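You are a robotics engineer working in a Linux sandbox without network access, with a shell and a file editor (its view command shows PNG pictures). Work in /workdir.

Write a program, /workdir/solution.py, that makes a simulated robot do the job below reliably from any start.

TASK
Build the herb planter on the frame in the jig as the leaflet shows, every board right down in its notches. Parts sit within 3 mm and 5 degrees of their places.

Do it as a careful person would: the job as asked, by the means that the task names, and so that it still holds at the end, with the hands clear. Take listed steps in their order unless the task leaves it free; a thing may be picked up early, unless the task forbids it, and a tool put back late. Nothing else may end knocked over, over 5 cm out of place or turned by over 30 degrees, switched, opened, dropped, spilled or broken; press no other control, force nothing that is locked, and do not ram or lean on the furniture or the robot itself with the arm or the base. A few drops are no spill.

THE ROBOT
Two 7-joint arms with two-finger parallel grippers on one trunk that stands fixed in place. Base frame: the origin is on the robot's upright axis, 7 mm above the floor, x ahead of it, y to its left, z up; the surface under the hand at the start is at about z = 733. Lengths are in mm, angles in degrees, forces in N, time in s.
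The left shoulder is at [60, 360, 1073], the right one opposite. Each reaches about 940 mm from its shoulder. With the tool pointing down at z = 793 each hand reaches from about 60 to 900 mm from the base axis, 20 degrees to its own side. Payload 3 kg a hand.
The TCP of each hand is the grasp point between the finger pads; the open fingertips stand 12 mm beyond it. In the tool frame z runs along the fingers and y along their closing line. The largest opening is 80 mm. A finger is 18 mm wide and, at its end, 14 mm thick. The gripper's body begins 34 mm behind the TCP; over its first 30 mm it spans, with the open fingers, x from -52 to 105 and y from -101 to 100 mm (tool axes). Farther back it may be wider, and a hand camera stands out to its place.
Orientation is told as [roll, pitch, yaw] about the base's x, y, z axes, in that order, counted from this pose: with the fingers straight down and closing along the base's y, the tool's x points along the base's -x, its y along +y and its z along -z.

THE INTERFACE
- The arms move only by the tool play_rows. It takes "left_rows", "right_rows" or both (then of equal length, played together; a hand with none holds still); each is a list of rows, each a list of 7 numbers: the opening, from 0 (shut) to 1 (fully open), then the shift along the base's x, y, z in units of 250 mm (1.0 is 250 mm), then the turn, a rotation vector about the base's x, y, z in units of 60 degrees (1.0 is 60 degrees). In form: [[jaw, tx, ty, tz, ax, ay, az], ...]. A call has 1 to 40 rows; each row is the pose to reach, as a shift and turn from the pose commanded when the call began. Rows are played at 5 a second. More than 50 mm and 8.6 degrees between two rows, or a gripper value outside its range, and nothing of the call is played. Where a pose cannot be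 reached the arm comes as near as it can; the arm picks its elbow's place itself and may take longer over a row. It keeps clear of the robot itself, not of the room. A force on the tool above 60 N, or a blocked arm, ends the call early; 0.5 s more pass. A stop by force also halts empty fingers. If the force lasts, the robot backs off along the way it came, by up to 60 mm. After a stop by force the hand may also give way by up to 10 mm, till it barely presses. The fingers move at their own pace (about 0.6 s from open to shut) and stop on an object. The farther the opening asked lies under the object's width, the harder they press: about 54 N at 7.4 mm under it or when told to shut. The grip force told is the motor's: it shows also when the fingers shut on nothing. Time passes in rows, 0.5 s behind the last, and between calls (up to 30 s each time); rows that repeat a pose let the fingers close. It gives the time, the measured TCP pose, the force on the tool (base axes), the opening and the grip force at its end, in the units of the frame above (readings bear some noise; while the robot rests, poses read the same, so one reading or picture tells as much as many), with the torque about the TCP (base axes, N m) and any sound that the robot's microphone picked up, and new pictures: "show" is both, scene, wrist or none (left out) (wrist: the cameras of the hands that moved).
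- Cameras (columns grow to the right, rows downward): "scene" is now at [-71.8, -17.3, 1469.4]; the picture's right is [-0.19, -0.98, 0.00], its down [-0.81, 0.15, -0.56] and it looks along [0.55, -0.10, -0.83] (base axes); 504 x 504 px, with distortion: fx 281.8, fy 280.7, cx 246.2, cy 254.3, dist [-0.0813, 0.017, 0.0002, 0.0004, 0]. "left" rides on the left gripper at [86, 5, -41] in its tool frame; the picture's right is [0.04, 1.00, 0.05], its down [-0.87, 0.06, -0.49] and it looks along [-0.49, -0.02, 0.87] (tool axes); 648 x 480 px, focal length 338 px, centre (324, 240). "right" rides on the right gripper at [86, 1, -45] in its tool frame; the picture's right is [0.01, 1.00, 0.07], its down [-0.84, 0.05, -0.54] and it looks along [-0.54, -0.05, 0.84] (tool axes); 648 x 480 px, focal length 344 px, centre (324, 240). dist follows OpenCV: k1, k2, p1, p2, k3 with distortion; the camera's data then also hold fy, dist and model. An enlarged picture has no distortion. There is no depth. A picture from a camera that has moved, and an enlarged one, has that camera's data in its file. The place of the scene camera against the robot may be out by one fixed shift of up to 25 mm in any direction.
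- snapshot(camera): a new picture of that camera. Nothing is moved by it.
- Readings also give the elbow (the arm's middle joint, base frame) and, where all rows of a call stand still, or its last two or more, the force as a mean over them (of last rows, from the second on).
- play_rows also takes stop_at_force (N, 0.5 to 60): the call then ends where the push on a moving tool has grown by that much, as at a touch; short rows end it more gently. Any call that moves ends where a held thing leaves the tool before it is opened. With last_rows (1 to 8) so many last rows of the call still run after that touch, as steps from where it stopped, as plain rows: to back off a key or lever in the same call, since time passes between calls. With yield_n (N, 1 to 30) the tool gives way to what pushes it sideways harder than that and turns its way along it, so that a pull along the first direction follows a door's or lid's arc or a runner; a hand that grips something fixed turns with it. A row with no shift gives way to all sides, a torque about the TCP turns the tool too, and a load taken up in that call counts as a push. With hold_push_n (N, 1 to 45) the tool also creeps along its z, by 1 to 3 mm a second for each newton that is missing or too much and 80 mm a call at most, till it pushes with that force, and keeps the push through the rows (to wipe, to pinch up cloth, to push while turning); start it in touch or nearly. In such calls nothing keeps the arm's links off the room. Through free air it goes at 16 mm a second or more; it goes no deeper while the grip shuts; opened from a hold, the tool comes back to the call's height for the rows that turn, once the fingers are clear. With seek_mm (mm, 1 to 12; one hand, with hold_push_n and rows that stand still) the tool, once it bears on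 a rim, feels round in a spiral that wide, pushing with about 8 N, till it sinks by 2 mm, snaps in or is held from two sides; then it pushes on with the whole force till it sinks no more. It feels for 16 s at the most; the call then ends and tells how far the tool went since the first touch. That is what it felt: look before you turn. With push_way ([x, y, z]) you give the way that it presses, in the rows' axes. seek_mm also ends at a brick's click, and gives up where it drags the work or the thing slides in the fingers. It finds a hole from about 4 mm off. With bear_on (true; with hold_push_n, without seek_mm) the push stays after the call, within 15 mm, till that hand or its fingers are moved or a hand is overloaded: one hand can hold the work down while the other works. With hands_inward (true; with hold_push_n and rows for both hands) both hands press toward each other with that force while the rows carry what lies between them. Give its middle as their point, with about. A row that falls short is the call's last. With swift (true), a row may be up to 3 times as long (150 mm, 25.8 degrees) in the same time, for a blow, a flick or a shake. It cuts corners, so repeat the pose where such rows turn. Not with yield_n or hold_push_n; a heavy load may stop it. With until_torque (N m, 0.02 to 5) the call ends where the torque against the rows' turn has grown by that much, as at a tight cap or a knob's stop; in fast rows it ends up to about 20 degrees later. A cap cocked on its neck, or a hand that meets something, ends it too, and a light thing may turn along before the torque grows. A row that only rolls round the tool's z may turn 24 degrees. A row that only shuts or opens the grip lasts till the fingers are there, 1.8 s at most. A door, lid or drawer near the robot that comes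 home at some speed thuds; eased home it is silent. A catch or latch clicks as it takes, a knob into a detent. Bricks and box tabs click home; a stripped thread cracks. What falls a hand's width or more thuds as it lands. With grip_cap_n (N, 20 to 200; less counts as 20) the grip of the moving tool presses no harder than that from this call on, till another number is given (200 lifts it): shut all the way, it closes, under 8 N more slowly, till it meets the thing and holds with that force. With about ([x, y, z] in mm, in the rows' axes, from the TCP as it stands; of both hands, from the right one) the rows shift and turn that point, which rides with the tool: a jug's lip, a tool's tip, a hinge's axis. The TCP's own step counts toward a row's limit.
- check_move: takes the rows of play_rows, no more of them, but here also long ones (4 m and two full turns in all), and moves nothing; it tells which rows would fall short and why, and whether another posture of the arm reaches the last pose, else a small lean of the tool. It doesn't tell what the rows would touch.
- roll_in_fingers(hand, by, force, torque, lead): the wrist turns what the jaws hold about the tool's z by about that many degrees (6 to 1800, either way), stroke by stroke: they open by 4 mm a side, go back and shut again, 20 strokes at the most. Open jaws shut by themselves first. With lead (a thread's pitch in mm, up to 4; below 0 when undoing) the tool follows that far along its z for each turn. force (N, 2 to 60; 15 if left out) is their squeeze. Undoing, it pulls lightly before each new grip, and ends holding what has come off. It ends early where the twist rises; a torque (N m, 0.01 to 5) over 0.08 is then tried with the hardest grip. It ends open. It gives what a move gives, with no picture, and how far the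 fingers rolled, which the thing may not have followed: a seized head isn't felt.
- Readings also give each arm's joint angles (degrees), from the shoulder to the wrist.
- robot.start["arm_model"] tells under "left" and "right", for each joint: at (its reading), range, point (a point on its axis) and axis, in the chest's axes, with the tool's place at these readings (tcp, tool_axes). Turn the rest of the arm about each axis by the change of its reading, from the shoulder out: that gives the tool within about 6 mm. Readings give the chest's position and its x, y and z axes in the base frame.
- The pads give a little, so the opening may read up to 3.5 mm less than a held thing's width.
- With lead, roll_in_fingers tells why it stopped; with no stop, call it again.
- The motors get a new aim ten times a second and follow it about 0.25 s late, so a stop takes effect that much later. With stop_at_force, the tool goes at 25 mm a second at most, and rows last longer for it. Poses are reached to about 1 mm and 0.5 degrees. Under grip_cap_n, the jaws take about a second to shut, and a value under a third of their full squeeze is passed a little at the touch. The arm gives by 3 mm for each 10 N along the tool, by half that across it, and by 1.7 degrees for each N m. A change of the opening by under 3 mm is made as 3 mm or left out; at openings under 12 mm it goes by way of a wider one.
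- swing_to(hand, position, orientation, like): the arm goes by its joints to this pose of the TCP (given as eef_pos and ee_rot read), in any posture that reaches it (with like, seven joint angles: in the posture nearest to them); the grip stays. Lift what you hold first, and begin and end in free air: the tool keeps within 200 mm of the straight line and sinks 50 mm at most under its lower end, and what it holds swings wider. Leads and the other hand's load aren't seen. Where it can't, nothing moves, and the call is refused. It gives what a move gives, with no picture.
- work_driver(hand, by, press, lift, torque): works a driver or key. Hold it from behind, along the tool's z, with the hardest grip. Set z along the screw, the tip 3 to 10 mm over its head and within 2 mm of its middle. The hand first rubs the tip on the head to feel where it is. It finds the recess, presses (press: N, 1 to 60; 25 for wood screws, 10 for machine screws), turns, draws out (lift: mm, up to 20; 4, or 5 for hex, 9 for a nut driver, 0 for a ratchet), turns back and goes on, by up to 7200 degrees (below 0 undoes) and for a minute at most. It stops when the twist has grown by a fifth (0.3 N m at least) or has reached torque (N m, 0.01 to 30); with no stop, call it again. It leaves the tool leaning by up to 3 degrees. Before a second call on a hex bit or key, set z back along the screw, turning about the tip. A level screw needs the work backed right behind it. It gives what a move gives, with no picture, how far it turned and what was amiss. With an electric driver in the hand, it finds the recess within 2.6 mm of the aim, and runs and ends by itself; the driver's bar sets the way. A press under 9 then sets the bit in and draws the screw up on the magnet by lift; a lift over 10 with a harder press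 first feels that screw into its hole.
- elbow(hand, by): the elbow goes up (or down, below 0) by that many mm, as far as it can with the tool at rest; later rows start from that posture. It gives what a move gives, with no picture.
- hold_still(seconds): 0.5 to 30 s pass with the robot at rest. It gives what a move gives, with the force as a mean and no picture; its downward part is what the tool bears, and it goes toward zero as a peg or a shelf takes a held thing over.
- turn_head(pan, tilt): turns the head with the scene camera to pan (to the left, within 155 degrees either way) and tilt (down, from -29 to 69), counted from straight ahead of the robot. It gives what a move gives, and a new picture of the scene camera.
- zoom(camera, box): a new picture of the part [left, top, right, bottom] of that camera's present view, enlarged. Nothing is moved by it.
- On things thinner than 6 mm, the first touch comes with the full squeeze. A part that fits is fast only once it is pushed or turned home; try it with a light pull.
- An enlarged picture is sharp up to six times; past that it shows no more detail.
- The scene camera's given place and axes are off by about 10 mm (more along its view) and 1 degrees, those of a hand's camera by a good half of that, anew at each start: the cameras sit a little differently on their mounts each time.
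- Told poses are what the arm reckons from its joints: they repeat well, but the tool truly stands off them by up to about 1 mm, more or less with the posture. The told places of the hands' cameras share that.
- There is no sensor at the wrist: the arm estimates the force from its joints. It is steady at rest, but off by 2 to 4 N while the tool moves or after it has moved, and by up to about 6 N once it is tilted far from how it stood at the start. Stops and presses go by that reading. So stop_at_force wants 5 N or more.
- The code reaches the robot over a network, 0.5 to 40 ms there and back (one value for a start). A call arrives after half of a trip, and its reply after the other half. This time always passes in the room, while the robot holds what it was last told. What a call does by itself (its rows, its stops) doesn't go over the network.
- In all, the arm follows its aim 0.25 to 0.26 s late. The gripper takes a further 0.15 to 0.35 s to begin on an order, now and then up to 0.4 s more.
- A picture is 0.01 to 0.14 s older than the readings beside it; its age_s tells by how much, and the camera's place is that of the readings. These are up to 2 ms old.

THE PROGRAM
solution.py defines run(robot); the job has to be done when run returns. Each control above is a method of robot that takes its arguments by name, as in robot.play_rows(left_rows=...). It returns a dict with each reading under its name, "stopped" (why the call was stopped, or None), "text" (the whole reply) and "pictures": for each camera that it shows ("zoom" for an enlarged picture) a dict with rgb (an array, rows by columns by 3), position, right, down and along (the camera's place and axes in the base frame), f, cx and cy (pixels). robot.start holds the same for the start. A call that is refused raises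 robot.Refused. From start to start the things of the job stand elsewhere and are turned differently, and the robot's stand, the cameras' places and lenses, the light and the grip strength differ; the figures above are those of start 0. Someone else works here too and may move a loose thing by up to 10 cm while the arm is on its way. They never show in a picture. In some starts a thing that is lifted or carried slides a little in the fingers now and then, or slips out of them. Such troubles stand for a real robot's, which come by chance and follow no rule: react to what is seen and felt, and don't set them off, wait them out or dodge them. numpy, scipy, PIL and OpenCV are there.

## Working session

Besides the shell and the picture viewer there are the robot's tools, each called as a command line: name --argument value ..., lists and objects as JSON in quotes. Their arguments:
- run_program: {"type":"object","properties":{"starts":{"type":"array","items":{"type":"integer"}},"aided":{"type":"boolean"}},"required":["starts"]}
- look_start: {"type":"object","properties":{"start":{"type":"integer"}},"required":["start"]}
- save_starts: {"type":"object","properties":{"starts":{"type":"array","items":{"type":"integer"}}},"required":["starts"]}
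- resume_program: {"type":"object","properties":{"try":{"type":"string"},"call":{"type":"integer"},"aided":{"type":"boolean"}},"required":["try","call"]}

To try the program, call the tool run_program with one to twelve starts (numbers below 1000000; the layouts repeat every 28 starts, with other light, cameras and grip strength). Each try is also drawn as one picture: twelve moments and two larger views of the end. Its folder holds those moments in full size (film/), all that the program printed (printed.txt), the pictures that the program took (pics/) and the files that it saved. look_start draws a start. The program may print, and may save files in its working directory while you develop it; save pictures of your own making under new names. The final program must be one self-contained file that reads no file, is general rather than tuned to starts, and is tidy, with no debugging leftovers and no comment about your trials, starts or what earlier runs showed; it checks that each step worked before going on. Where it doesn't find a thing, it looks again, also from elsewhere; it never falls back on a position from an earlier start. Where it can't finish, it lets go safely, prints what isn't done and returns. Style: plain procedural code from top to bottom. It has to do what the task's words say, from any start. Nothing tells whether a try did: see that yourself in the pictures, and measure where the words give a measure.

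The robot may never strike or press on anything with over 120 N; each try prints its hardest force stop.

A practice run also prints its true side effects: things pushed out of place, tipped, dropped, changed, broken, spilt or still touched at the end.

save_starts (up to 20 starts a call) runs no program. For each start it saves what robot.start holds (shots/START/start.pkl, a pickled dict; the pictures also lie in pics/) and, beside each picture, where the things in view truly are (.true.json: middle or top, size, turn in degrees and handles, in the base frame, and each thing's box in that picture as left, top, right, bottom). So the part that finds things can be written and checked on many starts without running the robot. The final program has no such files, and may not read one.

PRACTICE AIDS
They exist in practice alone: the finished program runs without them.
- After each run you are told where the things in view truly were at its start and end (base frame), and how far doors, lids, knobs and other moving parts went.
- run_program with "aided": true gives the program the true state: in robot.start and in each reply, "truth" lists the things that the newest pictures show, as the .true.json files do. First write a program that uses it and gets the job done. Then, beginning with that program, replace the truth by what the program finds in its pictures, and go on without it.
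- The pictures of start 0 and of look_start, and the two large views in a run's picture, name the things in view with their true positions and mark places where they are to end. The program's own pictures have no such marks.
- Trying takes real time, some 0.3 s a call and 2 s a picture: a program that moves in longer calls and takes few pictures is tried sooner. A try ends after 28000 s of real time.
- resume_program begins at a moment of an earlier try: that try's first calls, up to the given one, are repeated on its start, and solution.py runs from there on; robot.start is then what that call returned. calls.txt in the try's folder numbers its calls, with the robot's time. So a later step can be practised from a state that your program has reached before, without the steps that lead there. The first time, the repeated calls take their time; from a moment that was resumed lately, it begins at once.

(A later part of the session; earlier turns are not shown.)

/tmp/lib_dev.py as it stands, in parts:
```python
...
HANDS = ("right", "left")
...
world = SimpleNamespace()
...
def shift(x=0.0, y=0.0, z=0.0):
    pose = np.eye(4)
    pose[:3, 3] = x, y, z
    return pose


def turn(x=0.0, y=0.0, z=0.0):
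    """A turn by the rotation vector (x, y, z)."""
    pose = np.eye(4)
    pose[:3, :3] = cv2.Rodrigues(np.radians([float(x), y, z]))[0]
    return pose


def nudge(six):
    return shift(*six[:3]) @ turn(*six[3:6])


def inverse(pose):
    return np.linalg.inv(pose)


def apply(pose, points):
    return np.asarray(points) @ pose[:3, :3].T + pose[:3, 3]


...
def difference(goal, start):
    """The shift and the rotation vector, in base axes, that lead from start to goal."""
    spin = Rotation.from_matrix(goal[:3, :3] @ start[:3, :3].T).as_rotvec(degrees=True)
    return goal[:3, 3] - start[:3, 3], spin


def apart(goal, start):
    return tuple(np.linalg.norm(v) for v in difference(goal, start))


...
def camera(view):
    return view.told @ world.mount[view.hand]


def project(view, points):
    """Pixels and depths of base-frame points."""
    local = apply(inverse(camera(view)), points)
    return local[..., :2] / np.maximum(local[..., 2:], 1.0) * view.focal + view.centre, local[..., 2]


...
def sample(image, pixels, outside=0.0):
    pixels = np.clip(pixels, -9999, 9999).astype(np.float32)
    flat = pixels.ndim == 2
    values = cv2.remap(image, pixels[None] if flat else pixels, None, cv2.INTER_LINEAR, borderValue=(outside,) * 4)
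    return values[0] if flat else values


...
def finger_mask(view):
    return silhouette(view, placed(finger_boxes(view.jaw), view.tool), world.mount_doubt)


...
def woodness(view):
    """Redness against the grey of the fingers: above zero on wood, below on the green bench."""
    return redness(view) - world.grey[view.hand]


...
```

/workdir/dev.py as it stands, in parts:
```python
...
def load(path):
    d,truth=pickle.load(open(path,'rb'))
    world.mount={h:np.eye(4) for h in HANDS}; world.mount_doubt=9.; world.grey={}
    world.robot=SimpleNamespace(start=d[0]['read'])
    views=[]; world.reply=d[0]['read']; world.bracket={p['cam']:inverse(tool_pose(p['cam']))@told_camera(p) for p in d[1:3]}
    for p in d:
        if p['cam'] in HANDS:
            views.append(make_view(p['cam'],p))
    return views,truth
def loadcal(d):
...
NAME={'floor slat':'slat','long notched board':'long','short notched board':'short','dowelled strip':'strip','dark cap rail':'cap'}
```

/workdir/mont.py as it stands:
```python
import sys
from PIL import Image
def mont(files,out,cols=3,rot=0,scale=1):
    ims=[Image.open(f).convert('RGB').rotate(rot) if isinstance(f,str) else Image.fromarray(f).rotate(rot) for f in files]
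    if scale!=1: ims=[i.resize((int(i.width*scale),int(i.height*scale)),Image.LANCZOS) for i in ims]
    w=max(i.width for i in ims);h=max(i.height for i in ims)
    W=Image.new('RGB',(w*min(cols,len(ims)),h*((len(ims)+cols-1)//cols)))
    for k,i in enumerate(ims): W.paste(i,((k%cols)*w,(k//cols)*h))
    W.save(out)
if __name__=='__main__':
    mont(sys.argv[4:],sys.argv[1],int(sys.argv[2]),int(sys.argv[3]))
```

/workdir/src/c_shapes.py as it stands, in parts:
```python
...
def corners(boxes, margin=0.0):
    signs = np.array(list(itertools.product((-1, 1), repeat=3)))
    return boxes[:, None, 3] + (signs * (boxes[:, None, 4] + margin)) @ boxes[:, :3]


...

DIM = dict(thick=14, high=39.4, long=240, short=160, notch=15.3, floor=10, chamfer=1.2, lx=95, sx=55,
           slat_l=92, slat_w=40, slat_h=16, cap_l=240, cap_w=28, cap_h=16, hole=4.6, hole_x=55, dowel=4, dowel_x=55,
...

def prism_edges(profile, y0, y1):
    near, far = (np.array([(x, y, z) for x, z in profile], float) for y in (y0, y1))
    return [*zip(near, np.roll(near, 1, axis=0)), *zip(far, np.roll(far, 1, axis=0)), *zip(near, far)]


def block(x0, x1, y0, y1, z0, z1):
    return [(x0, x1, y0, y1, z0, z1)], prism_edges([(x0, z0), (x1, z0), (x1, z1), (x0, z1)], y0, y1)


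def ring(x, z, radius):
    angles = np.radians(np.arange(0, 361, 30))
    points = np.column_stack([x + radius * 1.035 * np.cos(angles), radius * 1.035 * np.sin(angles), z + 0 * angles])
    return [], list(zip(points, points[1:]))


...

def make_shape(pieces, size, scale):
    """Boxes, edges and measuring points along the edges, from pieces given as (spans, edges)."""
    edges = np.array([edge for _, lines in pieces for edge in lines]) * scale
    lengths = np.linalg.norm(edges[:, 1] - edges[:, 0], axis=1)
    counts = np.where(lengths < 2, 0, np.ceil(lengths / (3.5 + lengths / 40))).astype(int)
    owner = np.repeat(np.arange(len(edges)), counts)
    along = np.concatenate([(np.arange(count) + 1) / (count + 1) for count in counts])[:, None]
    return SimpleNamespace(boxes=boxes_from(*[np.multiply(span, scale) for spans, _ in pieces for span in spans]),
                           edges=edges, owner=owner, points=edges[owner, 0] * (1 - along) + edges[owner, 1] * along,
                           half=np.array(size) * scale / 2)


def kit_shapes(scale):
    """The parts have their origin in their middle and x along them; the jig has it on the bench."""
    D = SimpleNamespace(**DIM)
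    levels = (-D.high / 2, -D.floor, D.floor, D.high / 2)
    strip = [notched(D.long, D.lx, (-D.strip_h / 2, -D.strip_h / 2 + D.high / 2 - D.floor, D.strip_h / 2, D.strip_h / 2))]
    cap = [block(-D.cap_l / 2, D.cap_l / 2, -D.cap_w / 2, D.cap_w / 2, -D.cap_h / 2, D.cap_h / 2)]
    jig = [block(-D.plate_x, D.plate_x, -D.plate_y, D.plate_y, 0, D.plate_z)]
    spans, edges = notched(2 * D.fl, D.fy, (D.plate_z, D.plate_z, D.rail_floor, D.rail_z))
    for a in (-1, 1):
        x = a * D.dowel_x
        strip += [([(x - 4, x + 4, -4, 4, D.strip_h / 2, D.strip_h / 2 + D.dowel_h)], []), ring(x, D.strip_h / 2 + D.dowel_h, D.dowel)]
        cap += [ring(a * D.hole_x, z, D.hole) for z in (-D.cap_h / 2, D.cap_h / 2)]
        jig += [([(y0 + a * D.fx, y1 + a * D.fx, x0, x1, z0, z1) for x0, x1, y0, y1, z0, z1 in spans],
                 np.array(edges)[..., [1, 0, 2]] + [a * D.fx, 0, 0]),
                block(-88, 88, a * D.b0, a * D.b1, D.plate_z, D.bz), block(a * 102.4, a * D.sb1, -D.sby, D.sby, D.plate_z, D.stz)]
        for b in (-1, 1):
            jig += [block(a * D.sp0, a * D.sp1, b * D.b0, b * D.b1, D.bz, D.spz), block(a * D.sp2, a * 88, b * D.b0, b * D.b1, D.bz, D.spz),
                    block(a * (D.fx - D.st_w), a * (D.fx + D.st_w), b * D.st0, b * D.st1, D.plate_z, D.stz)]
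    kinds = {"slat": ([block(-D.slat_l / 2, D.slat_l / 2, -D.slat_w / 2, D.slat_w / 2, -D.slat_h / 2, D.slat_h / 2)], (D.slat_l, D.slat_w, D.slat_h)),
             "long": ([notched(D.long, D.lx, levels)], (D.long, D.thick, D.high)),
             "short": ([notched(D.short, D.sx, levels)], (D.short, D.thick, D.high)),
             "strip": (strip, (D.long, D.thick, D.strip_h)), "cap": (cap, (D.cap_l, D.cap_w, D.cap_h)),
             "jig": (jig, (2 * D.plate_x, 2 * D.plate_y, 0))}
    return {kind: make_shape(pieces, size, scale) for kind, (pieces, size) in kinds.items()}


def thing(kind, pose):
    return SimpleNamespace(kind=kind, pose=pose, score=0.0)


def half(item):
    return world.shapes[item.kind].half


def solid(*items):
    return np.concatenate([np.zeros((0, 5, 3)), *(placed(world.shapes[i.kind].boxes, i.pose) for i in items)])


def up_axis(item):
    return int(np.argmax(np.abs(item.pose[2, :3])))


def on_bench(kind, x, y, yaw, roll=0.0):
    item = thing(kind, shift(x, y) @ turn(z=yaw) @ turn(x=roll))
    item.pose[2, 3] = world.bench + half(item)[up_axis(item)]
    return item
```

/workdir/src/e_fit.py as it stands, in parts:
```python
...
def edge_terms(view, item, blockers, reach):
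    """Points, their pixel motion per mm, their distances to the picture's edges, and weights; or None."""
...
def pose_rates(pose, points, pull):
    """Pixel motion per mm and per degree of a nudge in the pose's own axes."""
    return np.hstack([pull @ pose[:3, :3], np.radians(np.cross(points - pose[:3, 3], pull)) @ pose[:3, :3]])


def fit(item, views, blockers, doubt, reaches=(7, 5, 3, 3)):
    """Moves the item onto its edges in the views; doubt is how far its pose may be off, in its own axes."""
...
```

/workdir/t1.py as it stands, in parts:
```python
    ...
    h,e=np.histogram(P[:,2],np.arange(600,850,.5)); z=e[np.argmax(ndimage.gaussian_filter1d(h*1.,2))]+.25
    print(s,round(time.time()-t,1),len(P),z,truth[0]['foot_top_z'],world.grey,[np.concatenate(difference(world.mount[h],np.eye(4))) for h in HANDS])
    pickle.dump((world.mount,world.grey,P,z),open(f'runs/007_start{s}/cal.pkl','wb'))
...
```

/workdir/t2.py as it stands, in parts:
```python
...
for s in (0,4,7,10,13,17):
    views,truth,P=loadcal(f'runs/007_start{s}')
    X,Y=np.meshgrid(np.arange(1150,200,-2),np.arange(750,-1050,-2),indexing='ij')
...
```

View /workdir/pics/a.png

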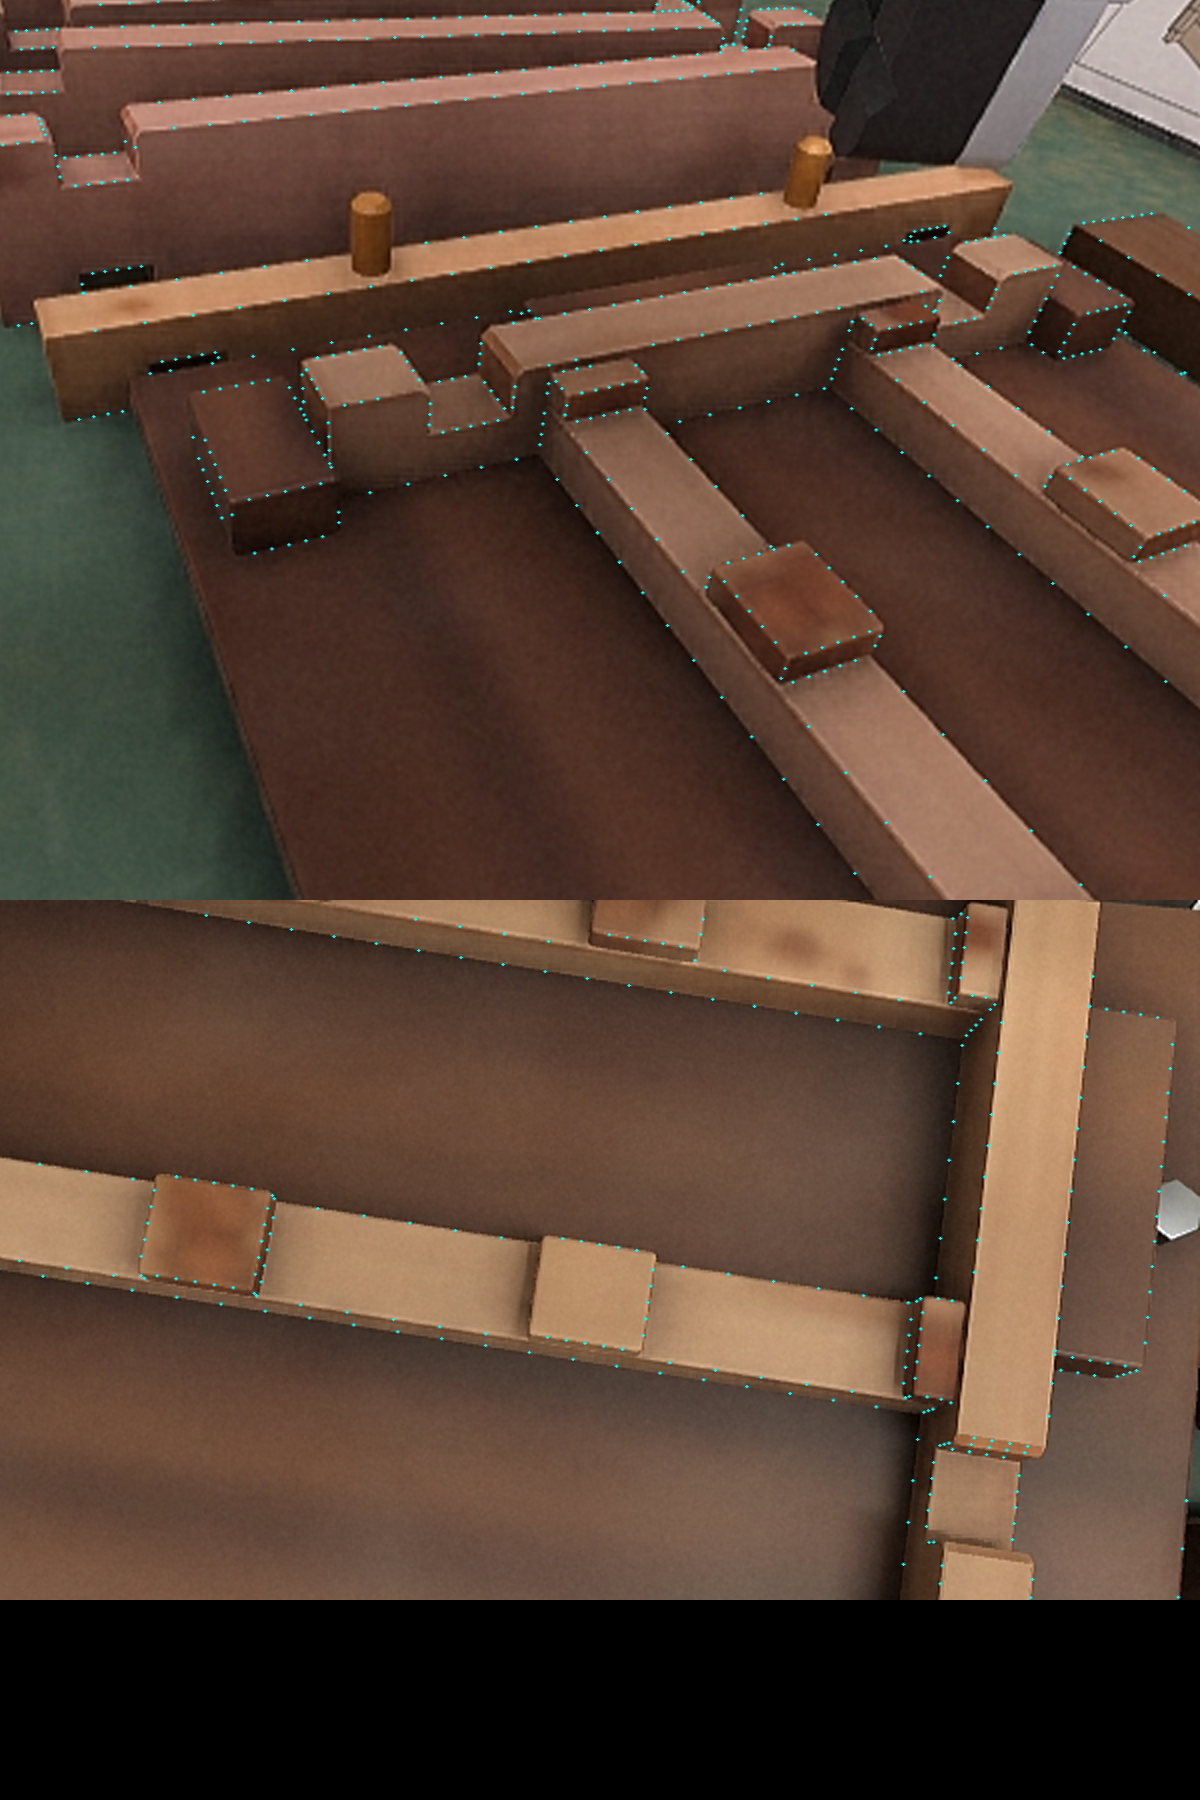

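```bash
cd /workdir; python3 - <<'EOF'
s=open('src/c_shapes.py').read()
a=s.index('DIM = dict('); b=s.index('def prism_edges')
s=s[:a]+'''THICK, NOTCH, CHAMFER = 14.0, 15.3, 1.0
END_X, WALL_Y = 95.0, 55.0      # the planter's end and side walls, from its middle


'''+s[b:]
a=s.index('def ring('); b=s.index('def make_shape')
s=s[:a]+'''def hole(x, z, radius=4.45):
    points = [(x + radius * np.cos(angle), radius * np.sin(angle), z) for angle in np.radians(range(0, 361, 30))]
    return [], list(zip(points, points[1:]))


def rim(length, notch_at, edge, floor):
    cut = np.sign(floor - edge) * CHAMFER
    notch = [(-NOTCH / 2 - CHAMFER, edge), (-NOTCH / 2, edge + cut), (-NOTCH / 2, floor)] if cut else []
    notch += [(-x, z) for x, z in notch[::-1]]
    return [(-length / 2, edge), *((at + x, z) for at in (-notch_at, notch_at) for x, z in notch), (length / 2, edge)]


def notched(length, notch_at, low, low_floor, top_floor, top):
    """A board along x, from its underside, the floors of its lower and upper notches, and its top."""
    inner, outer, faces = notch_at - NOTCH / 2, notch_at + NOTCH / 2, (-THICK / 2, THICK / 2)
    spans = [(-length / 2, length / 2, *faces, low_floor, top_floor), (-inner, inner, *faces, low, top),
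             (outer, length / 2, *faces, low, top), (-length / 2, -outer, *faces, low, top)]
    profile = rim(length, notch_at, top, top_floor) + rim(length, notch_at, low, low_floor)[::-1]
    return spans, prism_edges(profile, *faces)


'''+s[b:]
a=s.index('def kit_shapes('); b=s.index('def thing(')
s=s[:a]+'''def set_scale(scale):
    """Makes the shapes at this size. Parts have their origin in their middle, jig and frame on the bench."""
    strip = [notched(240, END_X, -9.5, 0, 9.5, 9.5)]
    cap = [block(-120, 120, -15, 15, -7.9, 7.9)]
    jig = [block(-134.8, 134.8, -105, 105, 0, 8.3)]
    frame = []
    spans, edges = notched(160, WALL_Y, 8.3, 8.3, 18.1, 27.7)
    for a in (-1, 1):
        strip.append(([(a * 51, a * 59, -4, 4, 9.5, 24.7)], []))
        cap += [hole(a * 55, -7.9), hole(a * 55, 7.9)]
        jig += [block(a * 103, a * 120, -30, 30, 8.3, 19.9), ([(a * 121, a * 132, -5, 5, 8.3, 13)], [])]
        frame += [([(y0 + a * END_X, y1 + a * END_X, x0, x1, z0, z1) for x0, x1, y0, y1, z0, z1 in spans],
                   np.array(edges)[..., [1, 0, 2]] + [a * END_X, 0, 0]), block(-88, 88, a * 25.1, a * 40.9, 8.3, 20)]
        for b in (-1, 1):
            jig.append(block(a * 80.2, a * 109.8, b * 81, b * 98, 8.3, 19.9))
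            frame += [block(a * x0, a * x1, b * 25.1, b * 40.9, 20, 26) for x0, x1 in ((21.2, 38.8), (81.2, 88))]
    kinds = {"slat": ([block(-46, 46, -19.9, 19.9, -7.8, 7.8)], (92, 40, 16)),
             "long": ([notched(240, END_X, -19.6, -9.9, 9.9, 19.6)], (240, THICK, 39.4)),
             "short": ([notched(160, WALL_Y, -19.6, -9.9, 9.9, 19.6)], (160, THICK, 39.4)),
             "strip": (strip, (240, THICK, 19.4)), "cap": (cap, (240, 30, 16)),
             "jig": (jig, (270, 210, 0)), "frame": (frame, (204, 160, 0))}
    world.scale = scale
    world.shapes.update({kind: make_shape(pieces, size, scale) for kind, (pieces, size) in kinds.items()})


FING=[11.2,48.6,53.6,-6.]
def finger_shape():
    """The edges of the fully open fingers that face the hand's camera."""
    edges = [[(8.75, side * y0, z0), (8.75, side * y1, z1)] for side in (-1, 1)
             for y0, y1, z0, z1 in ((44, 52, FING[0], FING[0]), (FING[1], FING[1], -5, 9), (FING[2], FING[2], -5, 9))]
    return make_shape([([], edges)], (0, 0, 0), 1.0)


'''+s[b:]
open('src/c_shapes.py','w').write(s)
s=open('dev.py').read()
s=s.replace("world.grey={}","world.grey={}; world.shapes={'fingers':finger_shape()}")
open('dev.py','w').write(s)
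EOF
cat >> src/e_fit.py <<'EOF'

def adjust(views, items):
    """Fits the cameras' mounts, the kit's size, the bench's height and the things on it, all together."""
    first_item, first_view = 14, 14 + 3 * len(items)
    doubt = np.array([5.0] * first_view + [0.3, 0.3, 0.3, 0.05, 0.05, 0.05] * len(views))
    total = np.zeros(len(doubt))
    for reach in (5, 3, 3, 2):
        normal, drive = np.diag(1 / doubt ** 2), -total / doubt ** 2

        def add(columns, rates, misses, weights):
            normal[np.ix_(columns, columns)] += (rates.T * weights) @ rates
            drive[columns] += (rates.T * weights) @ misses

        others = [solid(*(other for other in items if other is not item)) for item in items]
        for v, view in enumerate(views):
            mount = 6 * HANDS.index(view.hand) + np.arange(6)
            if USE_FINGERS and (terms := edge_terms(view, thing("fingers", view.tool), solid(), 2 * reach)):
                add(mount, -pose_rates(camera(view), *terms[:2]), terms[2], 0.1 * terms[3])
            for i, item in enumerate(items):
                if terms := edge_terms(view, item, others[i], reach):
                    points, pull = terms[:2]
                    foot = shift(*item.pose[:2, 3], world.bench)
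                    moved = -pose_rates(camera(view), points, pull)
                    rates = np.column_stack([moved, np.sum(pull * (points - foot[:3, 3]), axis=1), pull[:, 2],
                                             pose_rates(foot, points, pull)[:, [0, 1, 5]], moved])
                    add(np.r_[mount, 12, 13, first_item + 3 * i + np.arange(3), first_view + 6 * v + np.arange(6)],
                        rates, *terms[2:])
        step = np.linalg.solve(normal, drive)
        total += step
        for hand, six in zip(HANDS, step[:12].reshape(2, 6)):
            world.mount[hand] = world.mount[hand] @ nudge(six)
        set_scale(world.scale * (1 + step[12]))
        world.bench += step[13]
        for item, (x, y, yaw) in zip(items, step[first_item:first_view].reshape(-1, 3)):
            place = *(item.pose[:2, 3] + (x, y)), world.bench + half(item)[up_axis(item)]
            item.pose = turn(z=yaw) @ item.pose
            item.pose[:3, 3] = place
        for view, six in zip(views, step[first_view:].reshape(-1, 6)):
            view.told, view.tool = view.told @ nudge(six), view.told @ nudge(six) @ inverse(view.told) @ view.tool

USE_FINGERS=True
EOF
cat > src/f_find.py <<'EOF'

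# ---------------------------------------------------------------- finding things on the bench

CELL = 2.0
GRID = np.stack(np.meshgrid(np.arange(150, 1250, CELL), np.arange(-1100, 1100, CELL)), axis=-1)
POSTURES = [(kind, roll) for kind in ("slat", "long", "short", "strip", "cap") for roll in (0, 90)] + [("strip", -90)]


def cells(points):
    return (np.asarray(points)[..., :2] - GRID[0, 0]) / CELL


def carve(views, measure, height):
    """A map of the least that any view shows of a measure at this height: tall things leave only their footprint."""
    points = np.dstack([GRID, np.full(GRID.shape[:2], world.bench + height)])
    least = np.full(GRID.shape[:2], np.nan, np.float32)
    for view in views:
        image = np.where(finger_mask(view), np.nan, measure(view)).astype(np.float32)
        least = np.fmin(least, sample(image, project(view, points)[0], np.nan))
    return least


def wood_map(views):
    """1 on wood, -1 on the bare bench, 0 where it is neither or unseen."""
    return np.clip(np.nan_to_num(carve(views, woodness, 11.5) / 0.09), -1, 1)


def erase(wood, item):
    outline = cv2.convexHull(cells(corners(solid(item), 2.0)).reshape(-1, 2).round().astype(np.int32))
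    cv2.fillConvexPoly(wood, outline, -1.0)


def blobs(mask, width):
    """The places of the mask's patches that are at least this wide, largest first."""
    disc = cv2.getStructuringElement(cv2.MORPH_ELLIPSE, (int(width / CELL) | 1,) * 2)
    labels, _ = ndimage.label(cv2.morphologyEx(np.uint8(mask), cv2.MORPH_OPEN, disc))
    patches = [GRID[box][labels[box] == n + 1] for n, box in enumerate(ndimage.find_objects(labels))]
    return sorted(patches, key=len, reverse=True)


def best_rectangles(wood, blob, sizes):
    """For each size the (score, x, y, yaw) on the blob with most wood inside and least around; 2 is perfect."""
    middle = cells((blob.min(axis=0) + blob.max(axis=0)) / 2)
    radius = int(np.linalg.norm(cells(blob) - middle, axis=1).max() + 25)
    own = np.zeros_like(wood)
    own[tuple(cells(blob).round().astype(int).T[::-1])] = 1
    best = [(-9.0, 0, 0, 0)] * len(sizes)
    for yaw in np.arange(0, 180, 2.0):
        to_map = (shift(*middle) @ turn(z=yaw) @ shift(-radius, -radius))[:2, [0, 1, 3]]
        patch, inside = (cv2.warpAffine(image, to_map, (2 * radius,) * 2, flags=cv2.WARP_INVERSE_MAP | cv2.INTER_LINEAR)
                         for image in (wood, own))
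        for n, size in enumerate(sizes):
            inner = (np.array(size) / CELL).astype(int) | 1
            core, whole = (cv2.boxFilter(patch, -1, tuple(map(int, k)), normalize=False) for k in (inner, inner + 6))
            score = core / inner.prod() - (whole - core) / ((inner + 6).prod() - inner.prod()) - 9 * (inside < 0.5)
            _, top, _, spot = cv2.minMaxLoc(score)
            best[n] = max(best[n], (top, *(to_map @ (*spot, 1) * CELL + GRID[0, 0]), yaw))
    return best


def best_views(views, pose, count):
    """The views nearest to a pose among those that have it in the picture."""
    def badness(view):
        outside = np.abs(project(view, pose[:3, 3])[0] - view.centre) > view.centre
        return apart(view.told, pose)[0] + 300 * outside.any()
    return sorted(views, key=badness)[:count]


def fit_on_bench(item, views, blockers):
    doubt = [10, 10, 1, 0.5, 0.5, 5] if up_axis(item) == 2 else [10, 1, 10, 0.5, 5, 0.5]
    return fit(item, views, blockers, doubt)


def find_parts(views, wood, known):
    """The loose parts that explain the wood in the map, apart from the known things."""
    wood, found = wood.copy(), []
    for item in known:
        erase(wood, item)
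    sizes = [2 * world.shapes[kind].half[[0, 2 if roll else 1]] for kind, roll in POSTURES]
    tried = set()
    while fresh := [b for b in blobs(wood > 0.6, 6) if 150 < len(b) < 15000 and b.tobytes() not in tried]:
        for blob in fresh:
            tried.add(blob.tobytes())
            matches = best_rectangles(wood, blob, sizes)
            guesses = [on_bench(kind, *match[1:], roll) for (kind, roll), match in zip(POSTURES, matches)
                       if match[0] > max(max(matches)[0] - 0.45, 0.8)]
            for guess in guesses:
                fit_on_bench(guess, best_views(views, guess.pose, 6), solid(*known, *found))
            best = max(guesses, key=lambda guess: guess.score, default=None)
            if best and best.score > 0.5:
                found.append(best)
                erase(wood, best)
    return found


def find_jig(views, wood):
    """The jig and the frame in it; the long parts' length gives the kit's size beforehand."""
    outlines = [sorted(cv2.minAreaRect(np.float32(blob))[1]) for blob in blobs(wood > 0.6, 6)]
    lengths = [length + CELL / 2 for width, length in outlines if width < 50 and 200 < length < 280]
    if not lengths:
        return []
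    set_scale(np.median(lengths) / 240)
    frames = []
    for blob in blobs(cv2.blur(wood, (9, 9)) > 0.3, 120):
        score, x, y, yaw = best_rectangles(wood, blob, [2 * world.shapes["jig"].half[:2]])[0]
        for offset in itertools.product((-18, -9, 0, 9, 18), (-9, 0, 9)) if score > 0.8 else ():
            frame = thing("frame", shift(x, y, world.bench) @ turn(z=yaw - 180) @ shift(*offset))
            frames.append(fit_on_bench(frame, best_views(views, shift(x, y, world.bench), 4), solid()))
    frame = max(frames, key=lambda guess: guess.score, default=None)
    return [thing("jig", frame.pose), frame] if frame and frame.score > 0.45 else []


def find_leaflet(views, jig):
    """The white card that leans back behind the jig, found by its foot on the bench."""
    def whiteness(view):
        blue = cv2.GaussianBlur(view.rgb[..., 2].astype(np.float32), (0, 0), 1)
        wood = woodness(view)
        return blue / np.median(blue[wood < np.percentile(wood, 25)]) * (np.abs(wood) < 0.09)

    behind = (GRID - jig.pose[:2, 3]) @ jig.pose[:2, :2]
    white = (carve(views, whiteness, 2) > 1.35) & (behind[..., 1] > 120) & (np.abs(behind[..., 0]) < 550)
    patches = blobs(cv2.morphologyEx(np.uint8(white), cv2.MORPH_CLOSE, np.ones((9, 9))), 10)
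    if not patches:
        return None
    card = patches[0]
    front = np.array([(card[card[:, 1] == y, 0].min(), y) for y in np.unique(card[:, 1])])
    lines = [np.polyfit(*front[[a, b]].T[::-1], 1) for a, b in itertools.combinations(range(0, len(front), 7), 2)]
    foot = max((front[np.abs(np.polyval(line, front[:, 1]) - front[:, 0]) < 4] for line in lines), key=len, default=[])
    if len(foot) * CELL < 150:
        return None
    line = np.polyfit(foot[:, 1], foot[:, 0], 1)
    y, side = (foot[0, 1] + foot[-1, 1]) / 2, np.linalg.norm(foot[-1] - foot[0]) / 2
    outline = [(-side, 0, 120), (-side, 0, 0), (side, 0, 0), (side, 0, 120)]
    world.shapes["leaflet"] = make_shape([([(-side, side, 0, 60, 0, 400)], zip(outline, outline[1:]))], (0, 0, 0), 1.0)
    stand = shift(np.polyval(line, y), y, world.bench + 2) @ turn(z=-90 - np.degrees(np.arctan(line[0])))
    guesses = [fit(thing("leaflet", stand @ turn(x=-lean)), views, solid(), [5, 2, 2, 5, 0.5, 0.5])
               for lean in (10, 20, 30, 40)]
    return max(guesses, key=lambda guess: guess.score)

EOF
cat > t6.py <<'EOF'
from dev import *
import dev
dev.USE_FINGERS=False
F=[]
for s in (0,4,7,10,13,17):
    views,truth,P=loadcal(f'runs/007_start{s}')
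    t=[time.time()]; wood=wood_map(views); t+=[time.time()]
    fx=find_jig(views,wood); t+=[time.time()]; s0=world.scale
    lf=find_leaflet(views,fx[0]); t+=[time.time()]
    parts=find_parts(views,wood,fx+[lf]); t+=[time.time()]
    adjust(views,fx+parts); t+=[time.time()]
    print(s,np.diff(t),round(s0*240,1),round(world.scale*240,1),round(world.bench,2),truth[0]['foot_top_z'],'frame',round(fx[1].score,2),np.concatenate(difference(fx[1].pose,fx[0].pose)),'leaflet',lf.pose[:3,3],round(lf.score,2),np.degrees(np.arccos(lf.pose[2,2])).round(1),world.shapes['leaflet'].boxes[0,4])
    print('  ',len(parts),' '.join(f'{p.kind}{up_axis(p)}:{p.score:.2f}' for p in sorted(parts,key=lambda p:p.kind)))
    E=[]
    for th in truth:
        p=min(parts,key=lambda p:np.linalg.norm(p.pose[:2,3]-th['centre'][:2])); E.append(p.pose[:2,3]-th['centre'][:2])
        if p.kind!=NAME[th['name']]: print('WRONG',th,p.kind)
    print('   err',np.mean(E,0),np.std(E,0),np.abs(E).max())
    for h in HANDS:
        R=[[] for _ in range(6)]
        for v in views:
            if v.hand!=h: continue
            tm=edge_terms(v,thing('fingers',v.tool),solid(),8)
            if not tm: continue
            P,pull,m,w=tm; L=apply(inverse(v.tool),P); pl=pull@v.tool[:3,:3]
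            for l,q,mm,ww in zip(L,pl,m,w):
                k=0 if abs(l[2]-FING[0])<.01 else 1 if abs(abs(l[1])-FING[1])<.01 else 2
                if ww>.1: R[k+3*int(l[1]>0)].append(l[2]+mm/q[2] if k==0 else l[1]+mm/q[1])
        F.append([np.median(r) if r else np.nan for r in R])
F=np.array(F);print(F,np.nanmean(F,0),np.nanstd(F,0))
EOF
python3 t6.py
```

```text
0 [0.54 1.66 0.71 6.76 1.35] 255.5 253.2 732.47 [733.0, 750.0] frame 0.73 [ 0.21  0.11  0.    0.   -0.    0.  ] leaflet [1106.47  -97.15  733.41] 0.2 9.5 [157.11  30.   200.  ]
   17 cap2:0.80 cap1:0.54 cap1:0.55 cap1:0.61 long2:0.77 long2:0.78 short1:0.77 short1:0.80 short2:0.80 short2:0.79 short2:0.80 short2:0.82 slat2:0.79 slat2:0.84 slat2:0.76 strip2:0.78 strip2:0.84
WRONG {'name': 'long notched board', 'centre': [658.0, 30.0, 754.0], 'size': [253.0, 15.0, 42.0], 'yaw': -12.0, 'tilt': 0, 'foot_top_z': [733.0, 774.0]} cap
WRONG {'name': 'long notched board', 'centre': [668.0, 69.0, 754.0], 'size': [253.0, 15.0, 42.0], 'yaw': -7.0, 'tilt': 0, 'foot_top_z': [733.0, 774.0]} cap
WRONG {'name': 'long notched board', 'centre': [622.0, 119.0, 754.0], 'size': [253.0, 15.0, 42.0], 'yaw': -6.0, 'tilt': 0, 'foot_top_z': [733.0, 774.0]} cap
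WRONG {'name': 'long notched board', 'centre': [660.0, -15.0, 754.0], 'size': [253.0, 15.0, 42.0], 'yaw': -5.0, 'tilt': 0, 'foot_top_z': [733.0, 774.0]} cap
   err [-1.17 -2.9 ] [2.51 9.46] 39.51622722577236
4 [0.48 1.78 0.66 7.72 1.47] 234.1 231.5 747.55 [747.0, 763.0] frame 0.69 [ 0.24  0.03  0.    0.    0.   -0.  ] leaflet [1145.71 -349.28  749.76] 0.33 7.0 [201.32  30.   200.  ]
   19 cap2:0.80 cap2:0.79 long1:0.77 long1:0.69 long1:0.71 long2:0.76 long2:0.74 long2:0.76 short1:0.76 short1:0.75 short2:0.78 short2:0.78 short2:0.73 short2:0.78 slat2:0.80 slat2:0.76 slat2:0.76 strip2:0.73 strip2:0.80
   err [-0.84  0.12] [0.29 0.31] 1.6503825819313533Traceback (most recent call last):
  File "/workdir/t6.py", line 10, in <module>
    parts=find_parts(views,wood,fx+[lf]); t+=[time.time()]
  File "/tmp/lib_dev.py", line 664, in find_parts
    erase(wood, item)
    ~~~~~^^^^^^^^^^^^
  File "/tmp/lib_dev.py", line 615, in erase
    outline = cv2.convexHull(cells(corners(solid(item), 2.0)).reshape(-1, 2).round().astype(np.int32))
                                           ~~~~~^^^^^^
  File "/tmp/lib_dev.py", line 331, in solid
    return np.concatenate([np.zeros((0, 5, 3)), *(placed(world.shapes[i.kind].boxes, i.pose) for i in items)])
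                          ^^^^^^^^^^^^^^^^^^^^^^^^^^^^^^^^^^^^^^^^^^^^^^^^^^^^^^^^^^^^^^^^^^^^^^^^^^^^^^^^^^^
  File "/tmp/lib_dev.py", line 331, in <genexpr>
    return np.concatenate([np.zeros((0, 5, 3)), *(placed(world.shapes[i.kind].boxes, i.pose) for i in items)])
                                                                      ^^^^^^
AttributeError: 'NoneType' object has no attribute 'kind'
```

```bash
cd /workdir; cat > t2.py <<'EOF'
from dev import *
L=[];M=[]
for s in (0,4,7,10,13,17):
    views,truth,P=loadcal(f'runs/007_start{s}')
    def whiteness(view):
        blue = cv2.GaussianBlur(view.rgb[..., 2].astype(np.float32), (0, 0), 1)
        wood = woodness(view)
        return blue / np.median(blue[wood < np.percentile(wood, 25)])
    m=np.nan_to_num(carve(views,whiteness,2))[250:800,280:].T[::-1,::-1]
    L.append(cv2.applyColorMap(np.clip(m*100,0,255).astype(np.uint8),cv2.COLORMAP_JET)[...,::-1].copy())
mont(L,'pics/a.png',3,0,.8)
EOF
python3 t2.py
```

```text
(no output)
```

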